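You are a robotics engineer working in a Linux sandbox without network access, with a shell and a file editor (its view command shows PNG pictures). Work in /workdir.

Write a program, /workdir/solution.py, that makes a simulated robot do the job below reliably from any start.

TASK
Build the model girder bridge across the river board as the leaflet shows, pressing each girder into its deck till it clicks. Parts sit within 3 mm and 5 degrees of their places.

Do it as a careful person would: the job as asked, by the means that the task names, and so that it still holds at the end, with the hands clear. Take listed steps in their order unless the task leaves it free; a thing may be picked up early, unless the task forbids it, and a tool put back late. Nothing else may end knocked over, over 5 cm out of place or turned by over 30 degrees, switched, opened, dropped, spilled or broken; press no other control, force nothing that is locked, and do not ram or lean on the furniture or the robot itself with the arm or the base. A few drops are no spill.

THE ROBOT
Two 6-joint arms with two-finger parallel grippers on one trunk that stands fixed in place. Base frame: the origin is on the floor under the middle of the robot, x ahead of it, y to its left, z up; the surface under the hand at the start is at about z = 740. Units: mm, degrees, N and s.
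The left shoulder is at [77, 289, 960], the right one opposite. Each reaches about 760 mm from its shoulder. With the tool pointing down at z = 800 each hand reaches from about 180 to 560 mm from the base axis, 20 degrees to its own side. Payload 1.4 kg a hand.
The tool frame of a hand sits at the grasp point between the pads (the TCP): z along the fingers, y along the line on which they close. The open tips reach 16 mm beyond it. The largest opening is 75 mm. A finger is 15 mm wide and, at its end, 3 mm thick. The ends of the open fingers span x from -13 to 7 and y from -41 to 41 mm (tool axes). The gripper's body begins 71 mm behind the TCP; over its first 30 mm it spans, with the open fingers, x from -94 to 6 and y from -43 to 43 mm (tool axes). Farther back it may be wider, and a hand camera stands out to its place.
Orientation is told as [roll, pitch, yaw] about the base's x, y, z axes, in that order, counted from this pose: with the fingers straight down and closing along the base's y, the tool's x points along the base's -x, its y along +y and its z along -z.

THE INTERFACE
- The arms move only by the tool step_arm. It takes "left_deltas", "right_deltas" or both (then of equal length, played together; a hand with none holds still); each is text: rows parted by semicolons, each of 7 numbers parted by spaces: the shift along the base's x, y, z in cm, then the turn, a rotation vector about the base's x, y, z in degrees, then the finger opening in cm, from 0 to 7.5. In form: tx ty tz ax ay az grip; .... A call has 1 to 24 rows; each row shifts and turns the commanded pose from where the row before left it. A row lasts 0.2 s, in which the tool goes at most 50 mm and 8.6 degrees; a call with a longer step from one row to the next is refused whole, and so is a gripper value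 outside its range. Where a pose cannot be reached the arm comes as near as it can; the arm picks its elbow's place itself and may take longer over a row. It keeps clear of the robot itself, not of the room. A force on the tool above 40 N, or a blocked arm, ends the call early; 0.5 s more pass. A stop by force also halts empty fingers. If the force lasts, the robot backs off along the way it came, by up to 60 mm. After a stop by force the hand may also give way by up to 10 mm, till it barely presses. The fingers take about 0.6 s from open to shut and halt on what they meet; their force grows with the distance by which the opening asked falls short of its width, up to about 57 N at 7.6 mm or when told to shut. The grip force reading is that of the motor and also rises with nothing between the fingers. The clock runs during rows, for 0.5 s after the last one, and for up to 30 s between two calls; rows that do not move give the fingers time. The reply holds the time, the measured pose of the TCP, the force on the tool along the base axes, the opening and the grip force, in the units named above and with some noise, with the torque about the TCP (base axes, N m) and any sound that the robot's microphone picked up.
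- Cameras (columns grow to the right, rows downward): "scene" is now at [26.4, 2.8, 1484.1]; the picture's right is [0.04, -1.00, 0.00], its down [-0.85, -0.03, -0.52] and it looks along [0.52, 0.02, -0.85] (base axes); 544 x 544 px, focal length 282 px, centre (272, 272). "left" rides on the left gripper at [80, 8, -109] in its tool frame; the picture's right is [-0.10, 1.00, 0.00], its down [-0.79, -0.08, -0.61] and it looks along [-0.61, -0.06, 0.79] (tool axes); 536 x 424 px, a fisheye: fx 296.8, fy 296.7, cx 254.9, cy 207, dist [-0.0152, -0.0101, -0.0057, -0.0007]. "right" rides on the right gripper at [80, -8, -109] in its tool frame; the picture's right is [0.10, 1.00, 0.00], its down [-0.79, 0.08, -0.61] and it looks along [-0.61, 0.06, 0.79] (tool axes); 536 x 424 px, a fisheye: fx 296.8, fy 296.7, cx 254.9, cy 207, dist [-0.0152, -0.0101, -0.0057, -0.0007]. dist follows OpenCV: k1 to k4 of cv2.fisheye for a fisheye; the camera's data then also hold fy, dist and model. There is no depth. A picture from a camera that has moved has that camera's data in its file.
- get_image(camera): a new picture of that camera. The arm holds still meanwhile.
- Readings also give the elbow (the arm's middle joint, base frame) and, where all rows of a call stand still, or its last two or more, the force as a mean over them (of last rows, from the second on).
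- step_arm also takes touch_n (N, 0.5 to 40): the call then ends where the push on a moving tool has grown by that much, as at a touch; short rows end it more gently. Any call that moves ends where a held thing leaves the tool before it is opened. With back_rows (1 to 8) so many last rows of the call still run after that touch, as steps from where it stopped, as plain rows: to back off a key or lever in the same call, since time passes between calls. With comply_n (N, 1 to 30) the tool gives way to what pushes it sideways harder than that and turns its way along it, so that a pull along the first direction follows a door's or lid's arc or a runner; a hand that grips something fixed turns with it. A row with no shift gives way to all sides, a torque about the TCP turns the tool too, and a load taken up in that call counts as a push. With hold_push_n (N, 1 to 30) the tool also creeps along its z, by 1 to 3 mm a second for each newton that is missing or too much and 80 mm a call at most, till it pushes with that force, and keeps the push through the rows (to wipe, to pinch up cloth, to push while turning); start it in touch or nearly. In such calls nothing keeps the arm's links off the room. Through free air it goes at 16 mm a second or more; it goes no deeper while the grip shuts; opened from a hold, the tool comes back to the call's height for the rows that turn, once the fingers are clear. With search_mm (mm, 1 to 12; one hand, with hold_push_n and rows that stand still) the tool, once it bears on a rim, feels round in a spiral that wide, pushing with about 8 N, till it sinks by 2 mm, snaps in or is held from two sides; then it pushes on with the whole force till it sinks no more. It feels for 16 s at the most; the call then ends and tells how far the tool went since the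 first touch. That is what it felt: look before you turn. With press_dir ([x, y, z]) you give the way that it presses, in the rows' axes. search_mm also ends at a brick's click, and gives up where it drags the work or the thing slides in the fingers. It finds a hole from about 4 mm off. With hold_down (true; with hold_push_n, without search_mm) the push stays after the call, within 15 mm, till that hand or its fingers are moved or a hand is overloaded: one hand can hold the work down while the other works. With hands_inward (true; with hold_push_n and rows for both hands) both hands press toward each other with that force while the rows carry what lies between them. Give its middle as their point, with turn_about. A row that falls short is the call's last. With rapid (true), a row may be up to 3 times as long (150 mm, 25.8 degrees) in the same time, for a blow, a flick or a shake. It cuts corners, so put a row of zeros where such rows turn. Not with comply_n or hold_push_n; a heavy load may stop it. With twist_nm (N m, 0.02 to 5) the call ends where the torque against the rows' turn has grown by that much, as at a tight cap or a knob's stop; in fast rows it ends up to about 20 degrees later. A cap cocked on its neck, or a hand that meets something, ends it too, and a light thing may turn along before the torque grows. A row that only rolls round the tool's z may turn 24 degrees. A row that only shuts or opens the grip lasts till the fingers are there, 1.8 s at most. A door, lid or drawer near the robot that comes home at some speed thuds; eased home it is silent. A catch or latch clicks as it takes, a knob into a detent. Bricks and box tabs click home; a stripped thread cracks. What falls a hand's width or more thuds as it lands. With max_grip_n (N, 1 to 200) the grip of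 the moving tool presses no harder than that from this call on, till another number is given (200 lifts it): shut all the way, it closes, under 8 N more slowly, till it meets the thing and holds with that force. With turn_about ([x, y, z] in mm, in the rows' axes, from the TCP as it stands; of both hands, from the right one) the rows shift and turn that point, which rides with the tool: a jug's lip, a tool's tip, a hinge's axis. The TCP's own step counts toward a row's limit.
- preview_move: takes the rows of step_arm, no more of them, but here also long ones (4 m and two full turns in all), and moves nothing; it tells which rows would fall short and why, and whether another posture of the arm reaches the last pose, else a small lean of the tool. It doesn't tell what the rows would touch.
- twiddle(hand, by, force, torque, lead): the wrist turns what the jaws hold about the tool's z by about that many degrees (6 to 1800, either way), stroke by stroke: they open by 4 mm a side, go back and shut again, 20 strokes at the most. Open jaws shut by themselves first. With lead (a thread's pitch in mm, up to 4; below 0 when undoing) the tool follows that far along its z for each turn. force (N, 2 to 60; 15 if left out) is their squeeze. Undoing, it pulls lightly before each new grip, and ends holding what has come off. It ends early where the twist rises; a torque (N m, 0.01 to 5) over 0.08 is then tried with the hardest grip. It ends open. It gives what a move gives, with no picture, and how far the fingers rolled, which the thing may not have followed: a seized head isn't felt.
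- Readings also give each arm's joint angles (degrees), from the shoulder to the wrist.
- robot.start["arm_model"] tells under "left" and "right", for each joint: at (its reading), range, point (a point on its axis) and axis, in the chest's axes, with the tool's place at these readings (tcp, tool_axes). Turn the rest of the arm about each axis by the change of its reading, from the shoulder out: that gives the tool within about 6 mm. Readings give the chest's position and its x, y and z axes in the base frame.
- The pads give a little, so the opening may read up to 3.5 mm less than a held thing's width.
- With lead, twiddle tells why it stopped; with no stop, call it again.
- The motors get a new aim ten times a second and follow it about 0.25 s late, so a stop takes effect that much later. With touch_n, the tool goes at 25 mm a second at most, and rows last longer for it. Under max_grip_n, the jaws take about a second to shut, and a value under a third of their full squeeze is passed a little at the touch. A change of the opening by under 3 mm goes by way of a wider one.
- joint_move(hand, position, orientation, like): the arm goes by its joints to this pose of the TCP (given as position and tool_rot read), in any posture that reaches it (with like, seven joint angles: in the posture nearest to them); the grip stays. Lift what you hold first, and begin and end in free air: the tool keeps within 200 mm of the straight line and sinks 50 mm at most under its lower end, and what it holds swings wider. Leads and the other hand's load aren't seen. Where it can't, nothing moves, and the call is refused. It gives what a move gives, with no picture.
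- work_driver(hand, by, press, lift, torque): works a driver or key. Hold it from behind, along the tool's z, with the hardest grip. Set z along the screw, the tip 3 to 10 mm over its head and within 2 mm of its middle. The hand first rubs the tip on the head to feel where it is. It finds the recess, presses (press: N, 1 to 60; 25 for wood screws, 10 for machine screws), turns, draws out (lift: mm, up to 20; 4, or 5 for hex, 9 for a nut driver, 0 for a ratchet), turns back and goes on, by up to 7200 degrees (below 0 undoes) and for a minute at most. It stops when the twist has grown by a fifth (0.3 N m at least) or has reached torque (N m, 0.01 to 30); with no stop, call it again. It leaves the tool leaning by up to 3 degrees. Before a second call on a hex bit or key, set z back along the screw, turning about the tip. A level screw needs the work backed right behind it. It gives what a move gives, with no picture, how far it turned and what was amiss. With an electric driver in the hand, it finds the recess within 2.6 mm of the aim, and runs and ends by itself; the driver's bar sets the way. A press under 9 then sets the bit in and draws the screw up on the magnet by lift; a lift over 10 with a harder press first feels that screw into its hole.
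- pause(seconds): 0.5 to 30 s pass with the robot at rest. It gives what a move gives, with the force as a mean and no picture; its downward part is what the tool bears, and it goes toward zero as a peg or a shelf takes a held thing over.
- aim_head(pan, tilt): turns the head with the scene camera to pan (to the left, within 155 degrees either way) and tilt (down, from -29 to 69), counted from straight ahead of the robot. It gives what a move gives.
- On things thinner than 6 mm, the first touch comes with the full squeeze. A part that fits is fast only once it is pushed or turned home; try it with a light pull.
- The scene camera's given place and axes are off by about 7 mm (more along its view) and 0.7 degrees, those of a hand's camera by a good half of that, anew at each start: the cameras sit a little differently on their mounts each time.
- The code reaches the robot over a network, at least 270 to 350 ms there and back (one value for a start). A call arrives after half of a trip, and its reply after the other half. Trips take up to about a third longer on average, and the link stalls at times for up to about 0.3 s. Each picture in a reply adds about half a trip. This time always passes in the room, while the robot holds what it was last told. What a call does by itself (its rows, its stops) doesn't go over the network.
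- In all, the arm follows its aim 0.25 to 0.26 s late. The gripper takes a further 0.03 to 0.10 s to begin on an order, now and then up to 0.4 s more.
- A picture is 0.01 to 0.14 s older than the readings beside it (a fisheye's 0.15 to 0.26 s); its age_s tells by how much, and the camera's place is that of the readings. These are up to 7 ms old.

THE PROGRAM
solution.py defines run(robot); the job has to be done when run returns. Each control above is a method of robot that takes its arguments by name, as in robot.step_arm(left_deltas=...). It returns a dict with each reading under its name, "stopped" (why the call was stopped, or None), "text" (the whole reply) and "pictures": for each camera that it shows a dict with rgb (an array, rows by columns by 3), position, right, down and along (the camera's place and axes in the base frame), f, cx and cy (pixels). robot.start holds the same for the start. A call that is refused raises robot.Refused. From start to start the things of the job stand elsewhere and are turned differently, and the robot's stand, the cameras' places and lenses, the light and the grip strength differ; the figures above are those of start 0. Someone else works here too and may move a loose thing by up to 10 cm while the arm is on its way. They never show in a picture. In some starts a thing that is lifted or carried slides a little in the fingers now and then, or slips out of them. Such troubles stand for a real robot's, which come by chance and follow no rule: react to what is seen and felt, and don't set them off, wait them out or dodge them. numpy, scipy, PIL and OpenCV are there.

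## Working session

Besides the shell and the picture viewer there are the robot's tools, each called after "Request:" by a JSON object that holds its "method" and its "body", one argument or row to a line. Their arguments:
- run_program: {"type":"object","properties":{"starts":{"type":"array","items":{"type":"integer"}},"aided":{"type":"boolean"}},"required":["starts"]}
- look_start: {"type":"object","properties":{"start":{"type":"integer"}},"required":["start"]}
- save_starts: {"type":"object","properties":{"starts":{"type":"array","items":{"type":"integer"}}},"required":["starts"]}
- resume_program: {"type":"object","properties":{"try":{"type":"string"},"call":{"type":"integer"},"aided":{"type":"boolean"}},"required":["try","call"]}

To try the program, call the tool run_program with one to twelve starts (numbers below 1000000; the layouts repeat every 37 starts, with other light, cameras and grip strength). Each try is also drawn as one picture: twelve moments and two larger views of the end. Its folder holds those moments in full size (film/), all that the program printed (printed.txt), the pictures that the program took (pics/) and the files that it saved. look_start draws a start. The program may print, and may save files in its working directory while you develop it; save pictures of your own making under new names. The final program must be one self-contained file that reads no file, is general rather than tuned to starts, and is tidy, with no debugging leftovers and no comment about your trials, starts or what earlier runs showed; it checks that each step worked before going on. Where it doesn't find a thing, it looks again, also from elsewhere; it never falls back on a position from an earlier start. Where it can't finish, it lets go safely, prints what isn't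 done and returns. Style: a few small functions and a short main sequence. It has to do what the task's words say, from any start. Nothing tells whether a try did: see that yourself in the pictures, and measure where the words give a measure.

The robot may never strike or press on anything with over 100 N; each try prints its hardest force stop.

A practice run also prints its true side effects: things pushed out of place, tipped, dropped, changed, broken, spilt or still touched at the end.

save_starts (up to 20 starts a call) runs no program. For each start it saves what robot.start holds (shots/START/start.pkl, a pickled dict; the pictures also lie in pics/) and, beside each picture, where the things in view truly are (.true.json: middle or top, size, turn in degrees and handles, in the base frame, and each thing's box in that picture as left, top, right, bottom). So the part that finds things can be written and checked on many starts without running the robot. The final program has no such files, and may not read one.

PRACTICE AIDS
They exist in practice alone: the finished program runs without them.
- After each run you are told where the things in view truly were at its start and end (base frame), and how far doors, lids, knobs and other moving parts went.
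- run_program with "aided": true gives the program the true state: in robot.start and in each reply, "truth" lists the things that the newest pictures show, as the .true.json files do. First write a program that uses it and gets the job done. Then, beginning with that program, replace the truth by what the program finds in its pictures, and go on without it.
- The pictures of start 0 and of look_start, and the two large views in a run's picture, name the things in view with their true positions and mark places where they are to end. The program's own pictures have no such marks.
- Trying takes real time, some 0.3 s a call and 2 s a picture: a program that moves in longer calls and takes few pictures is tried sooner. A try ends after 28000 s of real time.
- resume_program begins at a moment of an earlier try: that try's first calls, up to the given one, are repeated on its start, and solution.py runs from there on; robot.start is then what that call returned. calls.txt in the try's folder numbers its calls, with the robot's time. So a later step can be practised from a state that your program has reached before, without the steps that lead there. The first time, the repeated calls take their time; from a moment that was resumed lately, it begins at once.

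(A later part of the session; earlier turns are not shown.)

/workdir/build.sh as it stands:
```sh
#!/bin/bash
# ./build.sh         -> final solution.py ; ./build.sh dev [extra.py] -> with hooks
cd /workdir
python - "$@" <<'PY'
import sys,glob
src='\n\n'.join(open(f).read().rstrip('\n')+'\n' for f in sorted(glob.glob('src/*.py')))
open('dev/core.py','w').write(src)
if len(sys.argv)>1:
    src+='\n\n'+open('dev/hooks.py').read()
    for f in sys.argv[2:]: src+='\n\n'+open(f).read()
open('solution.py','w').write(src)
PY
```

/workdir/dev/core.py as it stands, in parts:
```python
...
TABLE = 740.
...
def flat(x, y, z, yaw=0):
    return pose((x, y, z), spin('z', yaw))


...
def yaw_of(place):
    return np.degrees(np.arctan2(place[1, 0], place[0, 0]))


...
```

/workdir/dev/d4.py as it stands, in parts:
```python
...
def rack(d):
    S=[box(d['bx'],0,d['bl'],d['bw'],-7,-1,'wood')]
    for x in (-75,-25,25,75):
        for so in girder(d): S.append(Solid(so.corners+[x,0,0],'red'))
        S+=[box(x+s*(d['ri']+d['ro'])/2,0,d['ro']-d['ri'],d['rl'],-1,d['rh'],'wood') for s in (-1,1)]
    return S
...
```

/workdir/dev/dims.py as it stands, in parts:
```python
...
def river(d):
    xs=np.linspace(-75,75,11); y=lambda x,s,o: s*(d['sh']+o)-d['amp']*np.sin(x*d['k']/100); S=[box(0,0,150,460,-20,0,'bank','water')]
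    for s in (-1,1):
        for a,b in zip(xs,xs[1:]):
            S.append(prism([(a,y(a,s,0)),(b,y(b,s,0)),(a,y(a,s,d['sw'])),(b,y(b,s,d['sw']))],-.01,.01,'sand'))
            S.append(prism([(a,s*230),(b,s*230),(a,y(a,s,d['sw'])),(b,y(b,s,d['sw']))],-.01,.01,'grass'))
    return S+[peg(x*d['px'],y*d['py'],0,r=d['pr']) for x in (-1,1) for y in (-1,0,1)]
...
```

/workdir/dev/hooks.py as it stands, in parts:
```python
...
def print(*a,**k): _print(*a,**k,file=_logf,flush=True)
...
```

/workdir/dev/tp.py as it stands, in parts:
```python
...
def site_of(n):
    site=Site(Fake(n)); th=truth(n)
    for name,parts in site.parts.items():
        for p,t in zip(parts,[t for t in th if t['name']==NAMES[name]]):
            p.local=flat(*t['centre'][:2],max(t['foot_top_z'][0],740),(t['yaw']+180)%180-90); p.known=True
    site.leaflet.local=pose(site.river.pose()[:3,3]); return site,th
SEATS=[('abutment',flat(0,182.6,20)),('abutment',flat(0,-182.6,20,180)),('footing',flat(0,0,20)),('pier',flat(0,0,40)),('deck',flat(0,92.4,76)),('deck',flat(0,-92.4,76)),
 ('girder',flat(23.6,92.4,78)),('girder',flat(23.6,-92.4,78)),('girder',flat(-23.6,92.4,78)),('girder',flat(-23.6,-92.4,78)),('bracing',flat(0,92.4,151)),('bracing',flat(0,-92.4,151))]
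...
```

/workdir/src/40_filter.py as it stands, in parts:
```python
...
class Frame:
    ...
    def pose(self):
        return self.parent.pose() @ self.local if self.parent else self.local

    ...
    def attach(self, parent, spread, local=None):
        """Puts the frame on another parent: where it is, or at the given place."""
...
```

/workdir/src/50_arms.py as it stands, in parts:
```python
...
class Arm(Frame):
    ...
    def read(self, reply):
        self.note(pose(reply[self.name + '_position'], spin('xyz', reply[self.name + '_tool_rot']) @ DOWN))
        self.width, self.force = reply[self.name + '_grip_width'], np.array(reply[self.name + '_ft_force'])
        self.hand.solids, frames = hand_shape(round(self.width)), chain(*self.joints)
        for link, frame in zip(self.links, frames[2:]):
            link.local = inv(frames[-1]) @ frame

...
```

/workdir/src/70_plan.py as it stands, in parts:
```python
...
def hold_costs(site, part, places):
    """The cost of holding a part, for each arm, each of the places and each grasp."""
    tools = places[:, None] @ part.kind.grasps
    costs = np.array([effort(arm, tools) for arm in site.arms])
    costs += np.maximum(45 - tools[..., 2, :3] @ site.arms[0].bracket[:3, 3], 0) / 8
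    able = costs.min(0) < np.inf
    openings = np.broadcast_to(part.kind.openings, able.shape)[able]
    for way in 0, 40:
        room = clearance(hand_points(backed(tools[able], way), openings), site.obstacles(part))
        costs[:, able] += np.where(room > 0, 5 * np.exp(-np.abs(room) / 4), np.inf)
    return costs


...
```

```bash
cd /workdir; cat src/80_skills.py src/90_job.py dev/hooks.py
```

```text
# ---------------------------------------------------------------- taking and placing

def check(site, eyes, *parts, wary=False):
    """Brings the places of the parts up to date by the given hands' cameras. If wary, it also looks round for loose ones."""
    if any(arm.held and not arm.holds() for arm in site.arms):
        raise Trouble(f'the {site.part.name} slipped out of the fingers')
    views = [look(arm) for arm in eyes]
    for part in parts:
        before = part.pose()
        seen = [wary and not part.parent and find(site, view, part, middle_of(part), 110) or see(site, view, part)
                for view in views]
        moved = norm(gap(before, part.pose())[:3]) > 20 and not isinstance(part.parent, Arm)
        if moved or not (any(seen) or part.seated):
            raise Trouble(f'the {part.name} is not where it was')


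def watch(part):
    """Brings the free hand to where its camera sees the held part from the side."""
    return gaze(part.parent.other, middle_of(part), 250, 30, held=part)


def pinch(site, arm, part, grasp):
    """Guides the open hand onto a part by eye, and shuts it."""
    def tool(way):
        return backed(part.pose() @ part.kind.grasps[grasp], way)

    make_way(arm)
    arm.opening = part.kind.openings[grasp]
    arm.swing(tool(50))
    check(site, [arm], *[site.rack] * (part.parent is site.rack), part, wary=True)
    for way in 22, 0:
        arm.move(tool(way))
        check(site, [arm], part)
    arm.move(tool(0))
    arm.grip(0, part.kind.squeeze)
    if not arm.grips(part, grasp):
        raise Trouble(f'the fingers missed the {part.name}')


def let_go(arm):
    """Opens the hand and draws it back."""
    arm.relax()
    arm.held = None
    arm.grip(arm.width + 16)
    arm.slide(backed(arm.pose(), 55))


def pick(site, part, costs):
    """Takes a part from where it lies, or from the other hand, with the cheapest arm and grasp."""
    if costs.min() == np.inf:
        raise Trouble(f'the {part.name} cannot be reached')
    side, grasp = np.unravel_index(costs.argmin(), costs.shape)
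    arm = site.arms[side]
    print('  take', part.name, side, grasp, costs.min().round(1), *part.kind.grasps[grasp][:3, 1:].T)
    pinch(site, arm, part, grasp)
    part.attach(arm, 1.5)
    arm.held, part.grasp = part, grasp
    if arm.other.held:
        let_go(arm.other)
    else:
        arm.slide(raised(arm.pose(), 28))
    if part.name != 'girder':
        check(site, [arm], part)


class Landing:
    """The setting down of a held part onto a place on a base."""

    def __init__(self, site, part, base, place, depth):
        self.site, self.part, self.base, self.place, self.depth = site, part, base, place, depth
        self.arm, self.eyes, self.clicks = part.parent, [part.parent], site.clicks
        self.aim = np.zeros(2)

    def tool(self, height, aside=(0, 0), tilt=(0, 0)):
        return self.base.pose() @ self.place @ pose((*self.aim + aside, height), spin('xy', tilt)) @ inv(self.part.local)

    def pushing(self, tool, force):
        """The command under which the part, at this tool pose, presses down with a force."""
        return self.arm.joints_for(tool) + self.arm.strain((tool @ self.part.local)[:3, 3], (0, 0, -force))

    def miss(self, eyes):
        """Looks how far the part is off its place."""
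        check(self.site, eyes, *dict.fromkeys([self.site.river, self.base, self.part]))
        return gap(np.eye(4), inv(self.base.pose() @ self.place) @ self.part.pose())

    def clicked(self):
        return self.site.clicks > self.clicks

    def approach(self):
        make_way(self.arm)
        self.arm.swing(self.tool(self.depth + 22))
        if self.part.name not in MASONRY:
            self.eyes.insert(0, watch(self.part))
        check(self.site, self.eyes[:1], self.site.river, self.part, wary=True)

    def hover(self, height, *slant):
        self.arm.slide(self.tool(height + 8, *slant))
        self.miss(self.eyes)
        for above in 4.5, 2, 0:
            self.arm.move(self.tool(height + above, *slant), 99)
        print('   hover', self.aim, gap(np.eye(4), inv(self.base.pose() @ self.place) @ self.part.pose()))

    def lower(self):
        self.hover(self.depth + 1.5)
        self.arm.go(self.arm.joints_for(self.tool(-4)), pace=3)

    def feed(self, side):
        """Lowers a girder lightly: straight, or tilted to a side and drawn along till its tabs catch in their slots."""
        ahead = abs(side) * np.sign(self.part.local[2, 1])
        drag, tilt = 2 * np.array([side, ahead]), np.array([-2.5 * ahead, 5 * side])
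        low = self.depth + 2.4 * abs(side)
        self.hover(low + 1.5, -drag, tilt)
        tools = (self.tool(low, -drag, tilt), self.tool(low - 1, 1.5 * drag, tilt),
                 self.tool(self.depth - 2, 1.5 * drag, tilt * (0, 1)), self.tool(self.depth - 3))
        keys = [self.arm.rest] + [self.pushing(tool, 1.7) for tool in tools]
        self.arm.play(np.vstack([np.linspace(a, b, 4 + 2 * abs(side))[1:] for a, b in zip(keys, keys[1:])]))

    def press(self):
        """Presses a girder down, harder and harder, till it clicks."""
        self.aim = np.zeros(2)
        for force in 3, 7, 14:
            if not self.clicked():
                self.arm.go(self.pushing(self.tool(0), force), pace=5)
                print('   press', force, gap(self.tool(0), self.arm.pose()), self.arm.force)

    def settle(self, attempt):
        """One try at getting the part all the way down. A miss shifts the aim of the next."""
        girder, side = self.part.name == 'girder', (0, 1, 0, -1)[attempt % 4]
        self.feed(side) if girder else self.lower()
        miss = np.zeros(6) if self.clicked() else self.miss(self.eyes[:1])
        print('   down', side * girder, miss, self.arm.force)
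        if girder and miss[2] < self.depth - .5:
            self.press()
            return self.clicked() or self.miss(self.eyes[:1])[2] < 1.2
        if not (girder and side):
            self.aim = np.clip(.6 * (self.aim - miss[:2]), -1.5, 1.5)
        return miss[2] < 2.5

    def release(self):
        """Lets go, and makes sure that the part has stayed and sits right."""
        arm, part, hold = self.arm, self.part, self.part.local
        part.attach(self.site.river, 1)
        let_go(arm)
        try:
            miss = self.miss(self.eyes[:1])
        except Trouble:
            arm.grip(0, part.kind.squeeze)
            if arm.grips(part, part.grasp):
                arm.held = part
                part.attach(arm, 3, hold)
            raise
        print('   left', miss)
        if norm(miss[:3]) > 3 or norm(miss[3:]) > 3:
            raise Trouble(f'the {part.name} does not sit right')


def set_down(site, part, base, place, depth):
    landing = Landing(site, part, base, place, depth)
    landing.approach()
    for attempt in range(10):
        if landing.settle(attempt):
            return landing.release()
        landing.arm.relax()
        if landing.clicked():
            return landing.release()
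    raise Trouble(f'the {part.name} does not go onto its place')


def hand_over(site, part, route, place):
    giver = part.parent
    make_way(giver)
    giver.swing(place @ inv(part.local))
    check(site, [watch(part)], part)
    costs = meeting_costs(site, part, part.pose()[None])[:, 0] + route.onward + part.kind.clash[part.grasp]
    costs[site.arms.index(giver)] = np.inf
    pick(site, part, costs)


def install(site, name, base, seat):
    """Brings the handiest part of a kind to a seat on a base."""
    def pick_costs(part):
        return hold_costs(site, part, part.pose()[None])[:, 0] + route.onward

    parts = [part for part in site.parts[name] if not part.seated]
    search(site, parts)
    route = Route(site, parts[0], base, seat)
    site.part = part = min(parts, key=lambda part: -1 if isinstance(part.parent, Arm) else pick_costs(part).min())
    while not part.seated:
        if not isinstance(part.parent, Arm):
            pick(site, part, pick_costs(part))
        what, place = route.stops[route.options[site.arms.index(part.parent), :, part.grasp].argmin()]
        print('  route', what)
        if what == 'meeting':
            hand_over(site, part, route, place)
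        elif what == 'rest':
            set_down(site, part, site.river, place, 0)
            part.attach(None, 1)
        else:
            set_down(site, part, base, place, part.kind.depth)
            part.attach(site.river, .3, inv(site.river.pose()) @ base.pose() @ place)
            part.seated = True
    return part


def recover(site):
    """Brings the hands clear after a mishap, and looks for the part in work unless a hand still holds it."""
    part = site.part
    for arm in site.arms:
        if not arm.holds() and arm.opening < 75:
            let_go(arm)
    for arm in site.arms:
        if arm.holds():
            arm.relax()
            return arm.slide(raised(arm.pose(), 25))
    if part.parent is site.rack:
        site.rack.known = False
        search(site, [site.rack])
        if see(site, gaze_at(site, part), part):
            return
    part.attach(None, 2)
    part.known = find(site, gaze_at(site, part), part, middle_of(part), 120)


def build(site, jobs):
    """Does the jobs of one step of the leaflet, trying again after mishaps. Gives the parts in the jobs' order."""
    placed, waiting = {}, list(range(len(jobs)))
    for _ in range(len(jobs) + 10):
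        try:
            placed[waiting[0]] = install(site, *jobs[waiting[0]])
            waiting.pop(0)
        except Trouble as trouble:
            print(f'Trying again: {trouble}.')
            recover(site)
            if not any(arm.held for arm in site.arms):
                waiting.append(waiting.pop(0))
        if not waiting:
            return [placed[number] for number in range(len(jobs))]
    raise Trouble(f'the {jobs[waiting[0]][0]} could not be put in place')
# ---------------------------------------------------------------- the job

def get_bearings(site):
    """Measures where each camera sits on its hand, finds the river board, and learns each arm's errors from it."""
    for arm in site.arms:
        site.match(View(site.robot.start['pictures'][arm.name], arm.camera), [arm.hand], .2)
    for arm in site.arms:
        park(arm)
    for pan, tilt in (0, 55), (15, 50), (-15, 60):
        site.robot.aim_head(pan=pan, tilt=tilt)
        picture = site.robot.get_image(camera='scene')['pictures']['scene']
        site.head.parent.local = camera_pose(picture)
        site.river.known = find(site, View(picture, site.head), site.river, (550, 0), 200)
        if site.river.known:
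            break
    else:
        raise Trouble('the river board was not found')
    site.leaflet.local = pose(site.river.pose()[:3, 3])
    for arm in site.arms:
        for y, way, lean, turn in (40, 330, 10, 0), (150, 220, 10, -50), (150, 220, 10, 50), (90, 200, 40, 0):
            gaze(arm, carry(site.river.pose(), (0, y * arm.side, 20)), way, lean, turn)
            see(site, look(arm), site.river)
    site.home = site.river.pose()


def survey(site):
    """Finds all loose parts, starting on the side of the river board where the kit keeps their kind."""
    for x, girder in zip((-75, -25, 25, 75), site.parts['girder']):
        girder.attach(site.rack, (.5, 2, .3, .2, 1.5, .3), flat(x, 0, 7))
        girder.known = True
    for names, x, y in (['rack'], -100, -370), (['deck', 'bracing'], -200, 0), (MASONRY, -130, 370):
        parts = [part for name in names for part in site.parts[name]]
        for part in parts:
            part.local = site.home @ pose((x, y, 0))
        search(site, parts)


def draw_river(site):
    """Draws the river board by a peg to where the hands can work on the bridge."""
    river = site.part = site.river
    goal = max(550, site.home[0, 3] - 85)
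    if river.pose()[0, 3] < goal + 10:
        return
    places = np.array([river.pose(), pose((goal - river.pose()[0, 3], 0, 0)) @ river.pose()])
    costs = hold_costs(site, river, places[:1])[:, 0] + [effort(arm, places[1] @ river.kind.grasps) for arm in site.arms]
    costs += 5 * np.abs(river.kind.grasps[:, 0, 1]) + 3 * river.kind.grasps[:, 2, 2]
    side, grasp = np.unravel_index(costs.argmin(), costs.shape)
    arm = site.arms[side]
    print('  pull', side, costs.min(), *river.kind.grasps[grasp][:3, 1:].T)
    pinch(site, arm, river, grasp)
    start = arm.pose()
    for _ in range(16):
        before, left = arm.pose(), river.pose()[0, 3] - goal
        if left < 3:
            break
        arm.reach(pose((before[0, 3] - start[0, 3] - min(left, 12), 0, 0)) @ start)
        river.local = pose(gap(before, arm.pose())[:3] * (1, 1, 0)) @ river.local
        check(site, [arm], river)
        print('   pulled', river.pose()[:3, 3], yaw_of(river.pose()), arm.rest - arm.joints, arm.force, arm.width)
    let_go(arm)


def run(robot):
    site = Site(robot)
    get_bearings(site)
    draw_river(site)
    survey(site)
    river = site.river
    build(site, [('abutment', river, flat(0, -182.6, 20, 180)), ('abutment', river, flat(0, 182.6, 20)), ('footing', river, flat(0, 0, 20))])
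    build(site, [('pier', river, flat(0, 0, 40))])
    decks = build(site, [('deck', river, flat(0, 92 * sign, 76)) for sign in SIGNS])
    for x in 23.5, -23.5:
        build(site, [('girder', deck, flat(x * np.sign(deck.local[0, 0]), 0, 2)) for deck in decks])
    build(site, [('bracing', deck, flat(0, 0, 75)) for deck in decks])
    for arm in site.arms:
        park(arm)
# ================= dev hooks
import pickle as _pk, time as _time, os as _os
np.set_printoptions(precision=2,suppress=True,linewidth=200,formatter={'float':lambda v:('%.1f'%v).replace('-0.0','0').replace('.0','')})
class D: truth={}; calls=0; n=0; views=[]; t=0; view=None; cheat=False; site=None; t0=_time.process_time(); log=[]; draw=True
NAMES={'river board':'river board','rack':'girder board','abutment':'stone abutment','footing':'pointed pier footing','pier':'stone pier','deck':'bridge deck','girder':'lattice girder','bracing':'top bracing'}
_logf=open('log.txt','w'); _print=print
def print(*a,**k): _print(*a,**k,file=_logf,flush=True)
class Spy:
    def __init__(s,robot): s.r=robot; s.start=robot.start; s.Refused=robot.Refused
    def __getattr__(s,name):
        def call(**k):
            r=getattr(s.r,name)(**k); D.calls+=1; D.t=r.get('t',D.t)
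            if r.get('truth'): D.truth=r['truth']
            if r.get('stopped'): print('   STOP',D.calls,r['stopped'])
            extra=[l for l in r['text'].split('\n') if not l.startswith(('t:','left_','right_','chest','head','taken','left joints','right joints'))]
            if extra: print('   TEXT',D.calls,extra)
            return r
        return call
def true_poses(name):
    out=[]
    for t in D.truth:
        if t['name']==NAMES[name]:
            out.append(flat(*t['centre'][:2],t['foot_top_z'][0],t['yaw']+90))
    return out
def overlay(view):
    site=D.site; im=cv2.resize(np.clip(view.lens['rgb']*min(2.,200/np.percentile(view.lens['rgb'],95)),0,255).astype('u1'),None,fx=2,fy=2,interpolation=cv2.INTER_CUBIC)
    for pts,col in getattr(view,'marks',[]):
        for u,v in pts:
            cv2.circle(im,(int((u*2+.5)*8),int((v*2+.5)*8)),7,col,-1,cv2.LINE_AA,3)
    cv2.putText(im,'%d %s'%(view.no,getattr(view,'said','')),(5,im.shape[0]-8),0,.6,(255,255,0),2)
    cv2.imwrite('o%03d.jpg'%view.no,im[...,::-1],[1,85])
_vinit=View.__init__
def _init(s,picture,camera,covers=()):
    _vinit(s,picture,camera,covers); s.no=D.calls; s.marks=[]; s.said=''
    if not D.calls: s.no=900+D.n; D.n+=1
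    s.rec=dict(no=s.no,picture=picture,place=s.place,local=camera.local,tint=camera.tint,truth=D.truth,fits=[],arm=getattr(camera.parent,'name',None),joints=getattr(camera.parent,'joints',None),width=getattr(camera.parent,'width',None))
    D.views.append(s.rec)
View.__init__=_init
_match=World.match
def _m(s,view,bodies,least=.4):
    q=_match(s,view,bodies,least); D.log.append('%.2f/%d'%(s.support.mean(),q)); return q
World.match=_m
def terr(part):
    P=part.pose(); best=None
    for t in D.truth:
        if t['name']==NAMES[part.name]:
            c=carry(P,np.mean([np.min([s.low for s in part.solids],0),np.max([s.high for s in part.solids],0)],0)); d=c-t['centre']
            if best is None or norm(d)<norm(best[:3]): best=np.r_[d,(yaw_of(P)-t['yaw'])%180-90].round(1)
    return best
_choose=choose
def choose(site,view,b,options,least):
    D.log=[]; before=inv(view.camera.pose())@b.pose(); C=view.camera.pose()
    ok=_choose(site,view,b,options,least); view.place=view.camera.pose(); after=inv(view.place)@b.pose()
    print('  #%d %s %s %s d%s err%s'%(view.no,b.name,'ok' if ok else 'NO',' '.join(D.log),gap(C@before,C@after).round(1),terr(b) if ok else ''))
    bodies=b.group(); view.rec['place']=view.place; view.rec['fits'].append((b.name,ok,[(x.name,x.pose()) for x in bodies])); view.rec['bodies']=[(x.name,x.pose()) for x in dict.fromkeys(site.bodies()+[b]*ok)]
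    if D.draw:
        for x in bodies if ok or b.known else []: view.marks.append((view.project(view.outline(x,list(dict.fromkeys(site.bodies()+bodies)))[0]),(0,255,0) if ok else (255,0,255)))
        view.said+=' %s%s'%(b.name[:5],'' if ok else '?'); overlay(view)
    return ok
_move=Arm.move
def _mv(s,tool,*a,**k):
    c=D.calls; r=_move(s,tool,*a,**k); print('  move',s.name,D.calls,'calls',D.calls-c,'miss',gap(s.pose(),tool).round(1)); return r
Arm.move=_mv
_swing=Arm.swing
def _sw(s,tool,*a,**k):
    r=_swing(s,tool,*a,**k); print('  swing',s.name,D.calls,'at',tool[:3,3],'miss',gap(s.pose(),tool),'q',s.joints.round(0)); return r
Arm.swing=_sw
_sinit=Site.__init__
def _si(s,robot): _sinit(s,robot); D.site=s
Site.__init__=_si
def checkpoint(tag):
    s=D.site; idx={id(f):i for i,f in enumerate(s.frames)}
    enc=lambda v:('frame',idx[id(v)]) if isinstance(v,Frame) else v
    keys=('parent','local','known','tint','held','joints','rest','opening','width','grasp','seated')
    _pk.dump((D.calls,s.cov,s.home,[{k:enc(getattr(f,k)) for k in keys if hasattr(f,k)} for f in s.frames]),open('ck_%s.pkl'%tag,'wb'))
    print('== checkpoint',tag,'call',D.calls,'t',D.t,'cpu %.0f'%(_time.process_time()-D.t0))
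def resume(robot,path):
    keep=robot.start; robot.start=_pk.load(open(_os.path.dirname(path)+'/start.pkl','rb')); s=Site(robot); robot.start=keep
    D.calls,s.cov,s.home,fr=_pk.load(open(path,'rb'))
    for f,d in zip(s.frames,fr):
        for k,v in d.items(): setattr(f,k,s.frames[v[1]] if isinstance(v,tuple) and v[0]=='frame' else v)
    for a in s.arms: a.hand.solids=hand_shape(round(a.width))
    return s
_run=run
def run(robot):
    robot=Spy(robot); _pk.dump(robot.start,open('start.pkl','wb'))
    try: (globals().get('trial') or _run)(robot)
    except Exception as e:
        import traceback; print(traceback.format_exc()); _print('ENDED',repr(e)[:150])
    finally:
        _pk.dump(D.views,open('views.pkl','wb')); _print('calls',D.calls,'t',D.t,'cpu %.0f'%(_time.process_time()-D.t0))
        if D.site:
            for a in D.site.arms: print(a.name,gap(a.foot,a.parent.pose()),a.local,gap(a.bracket,a.camera.local))

_install=install
def install(site,name,base,seat):
    print('== install',name,seat[:3,3],'call',D.calls,'t',D.t,'cpu %.0f'%(_time.process_time()-D.t0)); return _install(site,name,base,seat)

class Abort(Exception): pass
_recover=recover; D.troubles=0
def recover(site):
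    D.troubles+=1
    print('   TRUTH',[(t['centre'],t['yaw'],t['tilt']) for t in D.truth if t['name']==NAMES[site.part.name]])
    if D.troubles>5 or D.calls>950: raise Abort('too many troubles')
    _recover(site)
    print('   TRUTH',[(t['centre'],t['yaw'],t['tilt']) for t in D.truth if t['name']==NAMES[site.part.name]])
_search=search; D.lost=0
def search(site,parts):
    try: _search(site,parts)
    except Trouble as t:
        if 'not found' in str(t): raise Abort(str(t))
        raise
```

```bash
cd /workdir; cat dev/tr.py dev/th.py dev/tp.py; ./build.sh dev; time python dev/th.py 9
```

```text
from tp import *
for n in map(int,sys.argv[1:]):
    site,th=site_of(n); x0=site.river.local[0,3]; R=site.river.local
    if x0>560:
        pull=x0-max(550,x0-85); R[0,3]-=pull
        for p in site.parts['deck']+site.parts['bracing']:
            pass
        db=[t for t in th if t['name']=='deck board']
        g=(x0-75-230*abs(np.sin(np.radians(yaw_of(R))))*.9-(db[0]['centre'][0]+80)) if db else 30
        for p in site.parts['deck']+site.parts['bracing']: p.local[0,3]-=max(0,pull-g)
    used={k:list(v) for k,v in site.parts.items()}; out=''
    for name,seat in SEATS:
        t=time.time(); ps=used[name]
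        if not ps[0].known: out+=' %s?'%name[:3]; continue
        r=Route(site,ps[0],site.river,seat)
        cs=[hold_costs(site,p,p.pose()[None])[:,0]+r.onward if p.known else np.full((2,2),np.inf) for p in ps]; k=int(np.argmin([c.min() for c in cs])); p=ps.pop(k); a,g=np.unravel_index(cs[k].argmin(),cs[k].shape)
        out+=' %s %.0f%s%s'%(name[:3],cs[k].min(),'RL'[a],r.stops[r.options[a,:,g].argmin()][0][0]); p.attach(site.river,0,seat); p.known=True
    print(n,out,flush=True)
from tp import *
n=int(sys.argv[1]); site,th=site_of(n)
site.river.local[0,3]=min(site.river.local[0,3],550)
used={k:list(v) for k,v in site.parts.items()}
used['girder'].sort(key=lambda p:-p.local[0,3])
for name,seat in SEATS[:8]+[SEATS[9]]:
    p=used[name].pop(); p.attach(site.river,0,seat); p.known=True
for p in site.parts['bracing']: p.local[0,3]-=50
p=used['girder'][0]; k=p.kind; print('girder at',p.local[:3,3], len(k.grasps))
r=Route(site,p,site.river,SEATS[8][1]); pk=hold_costs(site,p,p.pose()[None])[:,0]
def d(g): 
    G=k.grasps[g]; return '%3d pad %s close %s z %s x %s'%(g,carry(G,PAD),G[:3,1],G[:3,2],G[:3,0])
for a in 0,1:
    print('arm',a,'pick')
    for g in np.argsort(pk[a]+r.onward[a])[:6]: print(d(g),'%.1f %.1f'%(pk[a,g],r.onward[a,g]),r.stops[r.options[a,:,g].argmin()][0])
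    print(' cheapest picks')
    for g in np.argsort(pk[a])[:60:6]: print(d(g),'%.1f %.1f'%(pk[a,g],r.onward[a,g]))
    print(' seats')
    s=r.options[a,:2].min(0)
    for g in np.argsort(s)[:40:5]: print(d(g),'%.1f'%s[g])
from core import *
import pickle,json,time,sys
np.set_printoptions(precision=1,suppress=True,linewidth=200)
NAMES={'river board':'river board','rack':'girder board','abutment':'stone abutment','footing':'pointed pier footing','pier':'stone pier','deck':'bridge deck','girder':'lattice girder','bracing':'top bracing'}
def truth(s):
    th={}
    for c in ['scene','left','right']:
        for t in json.load(open(f'/workdir/shots/{s}/pics/000_{c}.true.json'))['things']: th[(t['name'],tuple(t['centre']))]=t
    return list(th.values())
class Fake:
    def __init__(s,n): s.start=pickle.load(open(f'/workdir/shots/{n}/start.pkl','rb'))
import core
KIT=kit(); core.kit=lambda:KIT
def site_of(n):
    site=Site(Fake(n)); th=truth(n)
    for name,parts in site.parts.items():
        for p,t in zip(parts,[t for t in th if t['name']==NAMES[name]]):
            p.local=flat(*t['centre'][:2],max(t['foot_top_z'][0],740),(t['yaw']+180)%180-90); p.known=True
    site.leaflet.local=pose(site.river.pose()[:3,3]); return site,th
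SEATS=[('abutment',flat(0,182.6,20)),('abutment',flat(0,-182.6,20,180)),('footing',flat(0,0,20)),('pier',flat(0,0,40)),('deck',flat(0,92.4,76)),('deck',flat(0,-92.4,76)),
 ('girder',flat(23.6,92.4,78)),('girder',flat(23.6,-92.4,78)),('girder',flat(-23.6,92.4,78)),('girder',flat(-23.6,-92.4,78)),('bracing',flat(0,92.4,151)),('bracing',flat(0,-92.4,151))]
if __name__=='__main__':
  for n in range(37):
    site,th=site_of(n); R=site.river.local.copy(); db=[t for t in th if t['name']=='deck board']
    gapv=(R[0,3]-75-230*abs(np.sin(np.radians(yaw_of(R))))*.9-(db[0]['centre'][0]+80)) if db else -1
    line='%2d river %s yaw %3.0f gap %3.0f |'%(n,R[:2,3].round(),yaw_of(R),gapv)
    for x in (R[0,3],590,570,550):
        if x>R[0,3]: continue
        site.river.local=R.copy(); site.river.local[0,3]=x; out=[]
        for p in sum(site.parts.values(),[]): p.known=p is site.river
        used={k:list(v) for k,v in site.parts.items()}
        for name,seat in SEATS:
            p=used[name].pop(); seats=np.array([seat@flat(0,0,0,t) for t in p.kind.turns])
            c=hold_costs(site,p,site.river.pose()@seats)+np.where(p.kind.firm,0,np.inf)+p.kind.costs
            out.append(c.min()); p.attach(site.river,0,seat); p.known=True
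        out=np.array(out); line+=' %d:%s'%(x,'%.0f'%out.max() if out.max()<99 else 'X'+''.join('aAfpdDgGhHbB'[i] for i in np.flatnonzero(out>99)))
    print(line)
girder at [ 634. -468.  747.] 784
arm 0 pick
372 pad [  0.  -26.   67.5] close [0. 0. 1.] z [ 0.9  0.5 -0. ] x [-0.5  0.9 -0. ] 7.8 45.6 meeting
377 pad [  0.  -26.   67.5] close [-0. -0. -1.] z [ 0.6  0.8 -0. ] x [ 0.8 -0.6  0. ] 8.5 74.8 meeting
379 pad [  0.  -26.   67.5] close [-0. -0. -1.] z [ 0.8  0.6 -0. ] x [ 0.6 -0.8  0. ] 10.3 75.5 meeting
417 pad [ 0.  26.  67.5] close [-0. -0. -1.] z [ 0.6  0.8 -0. ] x [ 0.8 -0.6  0. ] 9.1 98.0 meeting
760 pad [ 9.5 20.  40.5] close [0. 0. 1.] z [-0.3  0.9 -0. ] x [-0.9 -0.3  0. ] inf inf seat
761 pad [ 9.5 20.  40.5] close [-0. -0. -1.] z [ 0.3  0.9 -0. ] x [ 0.9 -0.3 -0. ] inf 96.8 meeting
 cheapest picks
372 pad [  0.  -26.   67.5] close [0. 0. 1.] z [ 0.9  0.5 -0. ] x [-0.5  0.9 -0. ] 7.8 45.6
410 pad [ 0.  26.  67.5] close [0. 0. 1.] z [ 0.9  0.3 -0. ] x [-0.3  0.9 -0. ] 14.6 inf
765 pad [ 9.5 20.  40.5] close [-0. -0. -1.] z [ 0.6  0.8 -0. ] x [ 0.8 -0.6  0. ] inf 90.9
755 pad [ 9.5 20.  40.5] close [0. 0. 1.] z [ 0.6  0.8 -0. ] x [-0.8  0.6 -0. ] inf inf
745 pad [ 9.5 20.  40.5] close [-0. -0. -1.] z [-1.  -0.2  0. ] x [-0.2  1.  -0. ] inf 74.1
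751 pad [ 9.5 20.  40.5] close [-0. -0. -1.] z [-0.9  0.3  0. ] x [ 0.3  0.9 -0. ] inf inf
741 pad [ 9.5 20.  40.5] close [-0. -0. -1.] z [-0.9 -0.5  0. ] x [-0.5  0.9 -0. ] inf 46.0
 27 pad [  0. -47.  67.] close [ 1. -0.  0.] z [-0.  -0.8 -0.6] x [ 0.   0.6 -0.8] inf 7.0
 17 pad [  0. -47.  67.] close [ 1. -0.  0.] z [-0.  -1.   0.2] x [-0.  -0.2 -1. ] inf inf
 23 pad [  0. -47.  67.] close [ 1. -0.  0.] z [-0.  -0.9 -0.3] x [ 0.   0.3 -0.9] inf inf
 seats
317 pad [ 0. 47. 67.] close [ 1. -0.  0.] z [-0.  -0.6 -0.8] x [ 0.   0.8 -0.6] 2.2
172 pad [ 0.  0. 67.] close [-1.  0.  0.] z [ 0.   0.6 -0.8] x [-0.  -0.8 -0.6] 2.9
171 pad [ 0.  0. 67.] close [ 1. -0.  0.] z [-0.  -0.8 -0.6] x [ 0.   0.6 -0.8] 5.2
 99 pad [  0. -24.  67.] close [ 1. -0.  0.] z [-0.  -0.8 -0.6] x [ 0.   0.6 -0.8] 5.2
427 pad [ 0.  26.  67.5] close [-0. -0. -1.] z [ 1.  0. -0.] x [ 0. -1.  0.] 5.5
 41 pad [  0. -47.  67.] close [ 1. -0.  0.] z [ 0.   0.3 -0.9] x [0.  0.9 0.3] 6.1
411 pad [ 0.  26.  67.5] close [-0. -0. -1.] z [-0.9  0.3  0. ] x [ 0.3  0.9 -0. ] 7.6
 97 pad [  0. -24.  67.] close [ 1. -0.  0.] z [-0.  -0.9 -0.5] x [ 0.   0.5 -0.9] 8.1
arm 1 pick
  0 pad [  0. -47.  67.] close [-1.  0.  0.] z [0. 0. 1.] x [0. 1. 0.] inf inf seat
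  1 pad [  0. -47.  67.] close [ 1. -0.  0.] z [0. 0. 1.] x [-0. -1.  0.] inf inf seat
  2 pad [  0. -47.  67.] close [-1.  0.  0.] z [0.  0.2 1. ] x [ 0.   1.  -0.2] inf inf seat
  3 pad [  0. -47.  67.] close [ 1. -0.  0.] z [-0.  -0.2  1. ] x [-0.  -1.  -0.2] inf 110.3 meeting
  4 pad [  0. -47.  67.] close [-1.  0.  0.] z [0.  0.3 0.9] x [ 0.   0.9 -0.3] inf 61.9 meeting
  5 pad [  0. -47.  67.] close [ 1. -0.  0.] z [-0.  -0.3  0.9] x [-0.  -0.9 -0.3] inf inf seat
 cheapest picks
  0 pad [  0. -47.  67.] close [-1.  0.  0.] z [0. 0. 1.] x [0. 1. 0.] inf inf
  6 pad [  0. -47.  67.] close [-1.  0.  0.] z [0.  0.5 0.9] x [ 0.   0.9 -0.5] inf 62.0
 12 pad [  0. -47.  67.] close [-1.  0.  0.] z [0.  0.9 0.5] x [ 0.   0.5 -0.9] inf 53.1
 18 pad [  0. -47.  67.] close [-1.  0.  0.] z [0. 1. 0.] x [ 0.  0. -1.] inf 40.8
 24 pad [  0. -47.  67.] close [-1.  0.  0.] z [ 0.   0.9 -0.5] x [-0.  -0.5 -0.9] inf 9.3
 30 pad [  0. -47.  67.] close [-1.  0.  0.] z [ 0.   0.5 -0.9] x [-0.  -0.9 -0.5] inf 19.2
 36 pad [  0. -47.  67.] close [-1.  0.  0.] z [ 0.  0. -1.] x [-0. -1. -0.] inf inf
 42 pad [  0. -47.  67.] close [-1.  0.  0.] z [-0.  -0.5 -0.9] x [-0.  -0.9  0.5] inf 7.6
 48 pad [  0. -47.  67.] close [-1.  0.  0.] z [-0.  -0.9 -0.5] x [-0.  -0.5  0.9] inf inf
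 54 pad [  0. -47.  67.] close [-1.  0.  0.] z [-0. -1. -0.] x [-0. -0.  1.] inf inf
 seats
 47 pad [  0. -47.  67.] close [ 1. -0. -0.] z [ 0.   0.8 -0.6] x [0.  0.6 0.8] 0.8
332 pad [ 0. 47. 67.] close [-1.  0.  0.] z [-0.  -0.6 -0.8] x [-0.  -0.8  0.6] 0.9
117 pad [  0. -24.  67.] close [ 1. -0.  0.] z [ 0.   0.6 -0.8] x [0.  0.8 0.6] 1.5
258 pad [ 0. 24. 67.] close [-1.  0.  0.] z [-0.  -0.5 -0.9] x [-0.  -0.9  0.5] 1.7
191 pad [ 0.  0. 67.] close [ 1. -0. -0.] z [ 0.   0.8 -0.6] x [0.  0.6 0.8] 2.6
100 pad [  0. -24.  67.] close [-1.  0.  0.] z [ 0.   0.6 -0.8] x [-0.  -0.8 -0.6] 3.4
193 pad [ 0.  0. 67.] close [ 1. -0.  0.] z [ 0.   0.9 -0.5] x [0.  0.5 0.9] 3.8
114 pad [  0. -24.  67.] close [-1.  0.  0.] z [-0.  -0.5 -0.9] x [-0.  -0.9  0.5] 4.0
real	0m4.618s
user	0m4.931s
sys	0m0.427s
```

View /workdir/start0/pics/000_scene.png

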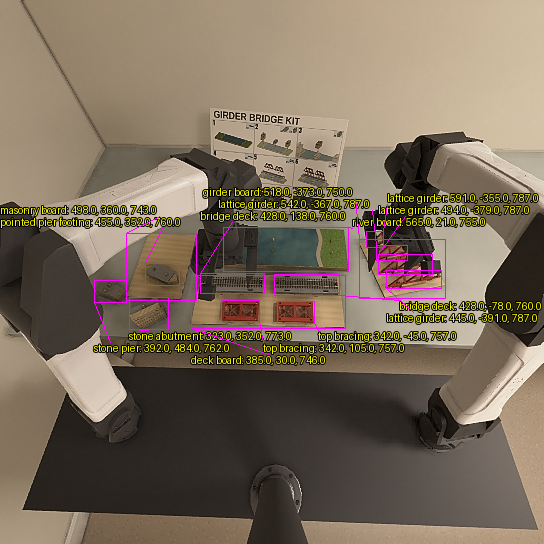

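```bash
cd /workdir; python - <<'E'
import re
p='src/70_plan.py'; s=open(p).read()
s=s.replace("costs += np.maximum(45 - tools[..., 2, :3] @ site.arms[0].bracket[:3, 3], 0) / 8","costs += np.maximum(TABLE + 105 - (tools @ site.arms[0].bracket)[..., 2, 3], 0) / 8")
open(p,'w').write(s)
E
./build.sh dev
cat > dev/tk.py <<'E'
from tp import *
for n in range(37):
    site,th=site_of(n); gs=[g for g in site.parts['girder'] if g.known]; 
    if not site.rack.known: print(n,'no rack', [g.local[:2,3].round() for g in gs]); continue
    R=site.rack.local.copy(); k=site.parts['girder'][0].kind; across=np.abs(k.grasps[:,0,1])>.9
    line='%2d rack %s yaw %3.0f river %s |'%(n,R[:2,3].round(),yaw_of(R),site.river.local[:2,3].round())
    for pull in 0,40,80:
        site.rack.local=pose((-pull,0,0))@R
        for x,g in zip((-75,-25,25,75),site.parts['girder']): g.attach(site.rack,1,flat(x,0,7)); g.known=True
        for g in site.parts['girder']:
            c=hold_costs(site,g,g.pose()[None])[0,0]; line+=' %4.1f'%c[across&k.firm].min(); g.known=False
        line+=' |'
    print(line)
E
cd dev; python tk.py
```

```text
 0 rack [ 518. -373.] yaw  14 river [565.  21.] |  0.0  0.0  0.1  0.3 |  0.0  0.0  0.0  0.1 |  0.0  0.0  0.0  0.0 |
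 1 rack [ 564. -329.] yaw  -8 river [635.  35.] |  0.2  0.8  inf  inf |  0.1  0.3  1.2  inf |  0.1  0.1  0.4  2.2 |
 2 rack [ 405. -247.] yaw  -9 river [472. 133.] |  0.0  0.0  0.0  0.1 |  0.0  0.0  0.0  0.0 |  0.1  0.0  0.0  0.0 |
 3 rack [ 523. -451.] yaw   5 river [579. -77.] |  0.0  0.0  0.1  0.7 |  0.0  0.0  0.0  0.1 |  0.0  0.0  0.0  0.0 |
 4 rack [ 376. -381.] yaw  -2 river [452. -23.] |  0.0  0.0  0.1  0.1 |  0.1  0.0  0.0  0.1 |  0.9  0.1  0.0  0.0 |
 5 rack [ 528. -374.] yaw  -1 river [594. -20.] |  0.1  0.2  1.1  inf |  0.1  0.1  0.3  1.7 |  0.0  0.1  0.1  0.3 |
 6 rack [ 524. -306.] yaw  19 river [570.  80.] |  0.0  0.0  0.1  0.5 |  0.0  0.0  0.1  0.2 |  0.0  0.0  0.0  0.1 |
 7 rack [ 517. -350.] yaw  13 river [579.  24.] |  0.0  0.0  0.1  0.5 |  0.0  0.0  0.1  0.1 |  0.0  0.0  0.0  0.1 |
 8 rack [ 522. -307.] yaw -17 river [597.  74.] |  0.0  0.1  0.2  1.0 |  0.0  0.1  0.1  0.2 |  0.0  0.0  0.1  0.1 |
 9 rack [ 560. -454.] yaw -11 river [647. -81.] |  0.3  1.3  inf  inf |  0.1  0.3  2.0  inf |  0.1  0.1  0.4  3.7 |
10 rack [ 519. -373.] yaw   1 river [589.  32.] |  0.1  0.1  0.6  inf |  0.1  0.1  0.2  0.8 |  0.0  0.1  0.1  0.2 |
11 rack [ 515. -349.] yaw -10 river [594.  17.] |  0.1  0.2  1.0  inf |  0.1  0.1  0.3  1.7 |  0.1  0.1  0.2  0.5 |
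12 rack [ 424. -274.] yaw -12 river [498. 137.] |  0.0  0.0  0.1  0.1 |  0.0  0.0  0.0  0.1 |  0.1  0.0  0.0  0.0 |
13 rack [ 423. -387.] yaw   3 river [501. -14.] |  0.0  0.0  0.1  0.1 |  0.0  0.0  0.0  0.1 |  0.0  0.0  0.0  0.0 |
14 rack [ 516. -383.] yaw  11 river [583. -14.] |  0.0  0.0  0.1  0.4 |  0.0  0.0  0.0  0.1 |  0.0  0.0  0.0  0.0 |
15 rack [ 410. -325.] yaw -16 river [483.  79.] |  0.0  0.0  0.1  0.1 |  0.0  0.0  0.1  0.1 |  0.1  0.0  0.0  0.1 |
16 rack [ 517. -399.] yaw -15 river [584. -23.] |  0.1  0.3  1.7  inf |  0.1  0.2  0.5  3.7 |  0.1  0.1  0.2  0.7 |
17 rack [ 523. -409.] yaw   8 river [591. -12.] |  0.0  0.0  0.1  0.5 |  0.0  0.0  0.0  0.1 |  0.0  0.0  0.0  0.0 |
18 rack [ 422. -393.] yaw   5 river [488. -24.] |  0.0  0.0  0.0  0.1 |  0.0  0.0  0.0  0.0 |  0.0  0.0  0.0  0.0 |
19 rack [ 526. -426.] yaw   4 river [589. -78.] |  0.0  0.1  0.2  2.2 |  0.0  0.0  0.1  0.3 |  0.0  0.0  0.0  0.1 |
20 rack [ 518. -371.] yaw -10 river [587.  40.] |  0.1  0.3  1.6  inf |  0.1  0.2  0.5  3.0 |  0.1  0.1  0.2  0.6 |
21 rack [ 565. -332.] yaw   0 river [638.  34.] |  0.2  0.9  inf  inf |  0.1  0.3  1.4  inf |  0.1  0.1  0.4  2.2 |
22 rack [ 461. -291.] yaw   1 river [530.  75.] |  0.1  0.1  0.3  1.1 |  0.1  0.1  0.1  0.3 |  0.1  0.1  0.1  0.2 |
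23 rack [ 422. -388.] yaw  -1 river [482. -33.] |  0.0  0.1  0.1  0.1 |  0.0  0.0  0.1  0.1 |  0.1  0.0  0.0  0.1 |
24 rack [ 569. -357.] yaw   5 river [626.  29.] |  0.1  0.3  inf  inf |  0.1  0.1  0.5  inf |  0.0  0.1  0.2  0.7 |
25 rack [ 530. -310.] yaw -10 river [581.  78.] |  0.1  0.2  0.9  inf |  0.1  0.1  0.3  1.4 |  0.0  0.1  0.1  0.4 |
26 rack [ 522. -237.] yaw -15 river [584. 139.] |  0.0  0.0  0.1  0.4 |  0.0  0.0  0.0  0.1 |  0.0  0.0  0.0  0.0 |
27 rack [ 512. -446.] yaw   3 river [570. -72.] |  0.0  0.0  0.1  0.6 |  0.0  0.0  0.0  0.1 |  0.0  0.0  0.0  0.0 |
28 rack [ 506. -235.] yaw  -8 river [570. 130.] |  0.0  0.1  0.1  0.5 |  0.0  0.0  0.1  0.2 |  0.0  0.0  0.1  0.1 |
29 rack [ 529. -393.] yaw   5 river [600.  -6.] |  0.0  0.1  0.3  inf |  0.0  0.1  0.1  0.3 |  0.0  0.0  0.1  0.1 |
30 rack [ 477. -416.] yaw  -3 river [551. -30.] |  0.0  0.1  0.2  0.7 |  0.0  0.0  0.1  0.2 |  0.0  0.0  0.1  0.1 |
31 rack [ 513. -307.] yaw  12 river [589.  78.] |  0.0  0.1  0.2  1.8 |  0.0  0.1  0.1  0.3 |  0.0  0.1  0.1  0.1 |
32 rack [ 506. -472.] yaw  -3 river [600. -66.] |  0.0  0.1  0.2  2.1 |  0.0  0.0  0.1  0.3 |  0.0  0.0  0.0  0.1 |
33 rack [ 528. -402.] yaw   8 river [564. -19.] |  0.0  0.0  0.1  0.7 |  0.0  0.0  0.1  0.2 |  0.0  0.0  0.0  0.1 |
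34 rack [ 517. -327.] yaw  -3 river [604.  79.] |  0.1  0.3  1.4  inf |  0.1  0.1  0.4  2.1 |  0.1  0.1  0.2  0.5 |
35 rack [ 508. -399.] yaw  -6 river [594. -20.] |  0.1  0.2  0.8  inf |  0.1  0.1  0.2  1.0 |  0.0  0.1  0.1  0.3 |
36 rack [ 458. -273.] yaw -17 river [531. 134.] |  0.0  0.0  0.0  0.1 |  0.0  0.0  0.0  0.0 |  0.0  0.0  0.0  0.0 |
```

```bash
cd /workdir/dev; cat > tp2.py <<'E'
from tp import *
for n in map(int,sys.argv[1:]):
    site,th=site_of(n); R=site.river.local.copy(); db=[t for t in th if t['name']=='deck board']
    gapv=(R[0,3]-75-230*abs(np.sin(np.radians(yaw_of(R))))*.9-(db[0]['centre'][0]+80)) if db else -1
    print('%2d river %s yaw %3.0f gap %3.0f |'%(n,R[:2,3].round(),yaw_of(R),gapv), db and (db[0]['centre'],db[0]['yaw'],db[0]['size']))
    for x in (R[0,3]-45,R[0,3]-65,R[0,3]-85):
        site.river.local=R.copy(); site.river.local[0,3]=x; out=[]
        for p in sum(site.parts.values(),[]): p.known=p is site.river
        used={k:list(v) for k,v in site.parts.items()}
        for name,seat in SEATS:
            p=used[name].pop(); seats=np.array([seat@flat(0,0,0,t) for t in p.kind.turns])
            c=hold_costs(site,p,site.river.pose()@seats)+np.where(p.kind.firm,0,np.inf)+p.kind.costs
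            out.append(c.min()); p.attach(site.river,0,seat); p.known=True
        print('   ',int(x),np.array(out))
E
python tp2.py 1 9 21 24 34 32 8 29
```

```text
 1 river [635.  35.] yaw   6 gap  23 | ([435.0, 30.0, 746.0], -90.0, [420.0, 160.0, 13.0])
    590 [ 0.   0.   3.9  0.7  1.   inf  0.8  9.1  0.3  1.1  1.3 13.2]
    570 [ 0.   0.   3.3  0.3  0.7  inf  0.5  3.7  0.3  0.7  0.9 13.1]
    550 [0.  0.  2.4 0.2 0.6 2.7 0.2 1.5 0.2 0.7 0.8 4. ]
 9 river [647. -81.] yaw  -3 gap  46 | ([435.0, -70.0, 746.0], -90.0, [420.0, 160.0, 13.0])
    602 [0.2 0.  3.2 0.4 7.  9.2 9.2 9.1 1.  3.1 9.1 inf]
    582 [0.  0.  2.5 0.2 3.2 2.1 8.2 9.1 0.3 2.1 4.2 7.1]
    562 [0.  0.  1.8 0.2 1.1 1.1 2.  3.7 0.3 1.1 1.4 3.2]
21 river [638.  34.] yaw  -1 gap  -1 | []
    593 [ 0.   0.   3.7  0.7  inf  2.6  9.1  7.2  3.4  0.4 13.   1.6]
    573 [0.  0.  3.3 0.3 2.8 1.3 9.1 0.8 2.1 0.3 8.1 1.1]
    553 [0.  0.  2.4 0.2 1.2 0.8 3.7 0.3 0.6 0.2 3.1 0.8]
24 river [626.  29.] yaw  -1 gap  32 | ([435.0, 30.0, 746.0], -90.0, [420.0, 160.0, 13.0])
    581 [ 0.   0.   3.4  0.6  6.3  1.6  9.1  5.8  2.3  0.3 11.1  1.5]
    561 [0.  0.  2.6 0.2 1.5 0.9 6.9 0.8 1.  0.3 3.4 0.9]
    541 [0.  0.  2.  0.2 0.9 0.7 2.6 0.2 0.3 0.2 2.2 0.8]
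34 river [604.  79.] yaw   3 gap  31 | ([407.0, 81.0, 746.0], -88.0, [420.0, 160.0, 13.0])
    559 [0.  0.  1.8 0.2 1.  1.9 3.2 2.1 0.9 0.3 2.8 1.4]
    539 [0.  0.  1.6 0.2 0.8 1.  2.  0.7 0.6 0.3 2.1 0.8]
    519 [0.  0.  1.6 0.2 0.7 0.7 1.2 0.2 0.4 0.2 1.4 0.8]
32 river [600. -66.] yaw   3 gap  49 | ([385.0, -70.0, 746.0], -90.0, [420.0, 160.0, 13.0])
    555 [ 0.   0.   1.8  0.2  0.6  2.7  0.1  9.1  0.1  1.9  0.7 12.1]
    535 [0.  0.  1.6 0.2 0.6 1.3 0.1 7.7 0.1 0.9 0.6 6.4]
    515 [0.  0.  1.6 0.2 0.5 0.9 0.1 2.4 0.1 0.7 0.5 3.5]
 8 river [597.  74.] yaw   3 gap  46 | ([385.0, 77.0, 746.0], -89.0, [420.0, 160.0, 13.0])
    552 [0.  0.  1.7 0.2 0.9 1.4 2.5 1.3 0.7 0.3 2.3 1.3]
    532 [0.  0.  1.6 0.2 0.7 0.8 1.6 0.5 0.5 0.2 1.6 0.8]
    512 [0.  0.  1.5 0.2 0.6 0.6 0.8 0.2 0.3 0.2 1.1 0.8]
29 river [600.  -6.] yaw   0 gap  60 | ([385.0, -20.0, 746.0], -90.0, [420.0, 160.0, 13.0])
    555 [0.  0.  3.1 0.3 0.9 1.  1.2 2.3 0.3 0.5 1.3 1.4]
    535 [0.  0.  2.4 0.2 0.7 0.7 0.6 0.8 0.3 0.3 1.  1. ]
    515 [0.  0.  1.7 0.2 0.6 0.6 0.3 0.4 0.2 0.2 0.8 0.9]
```

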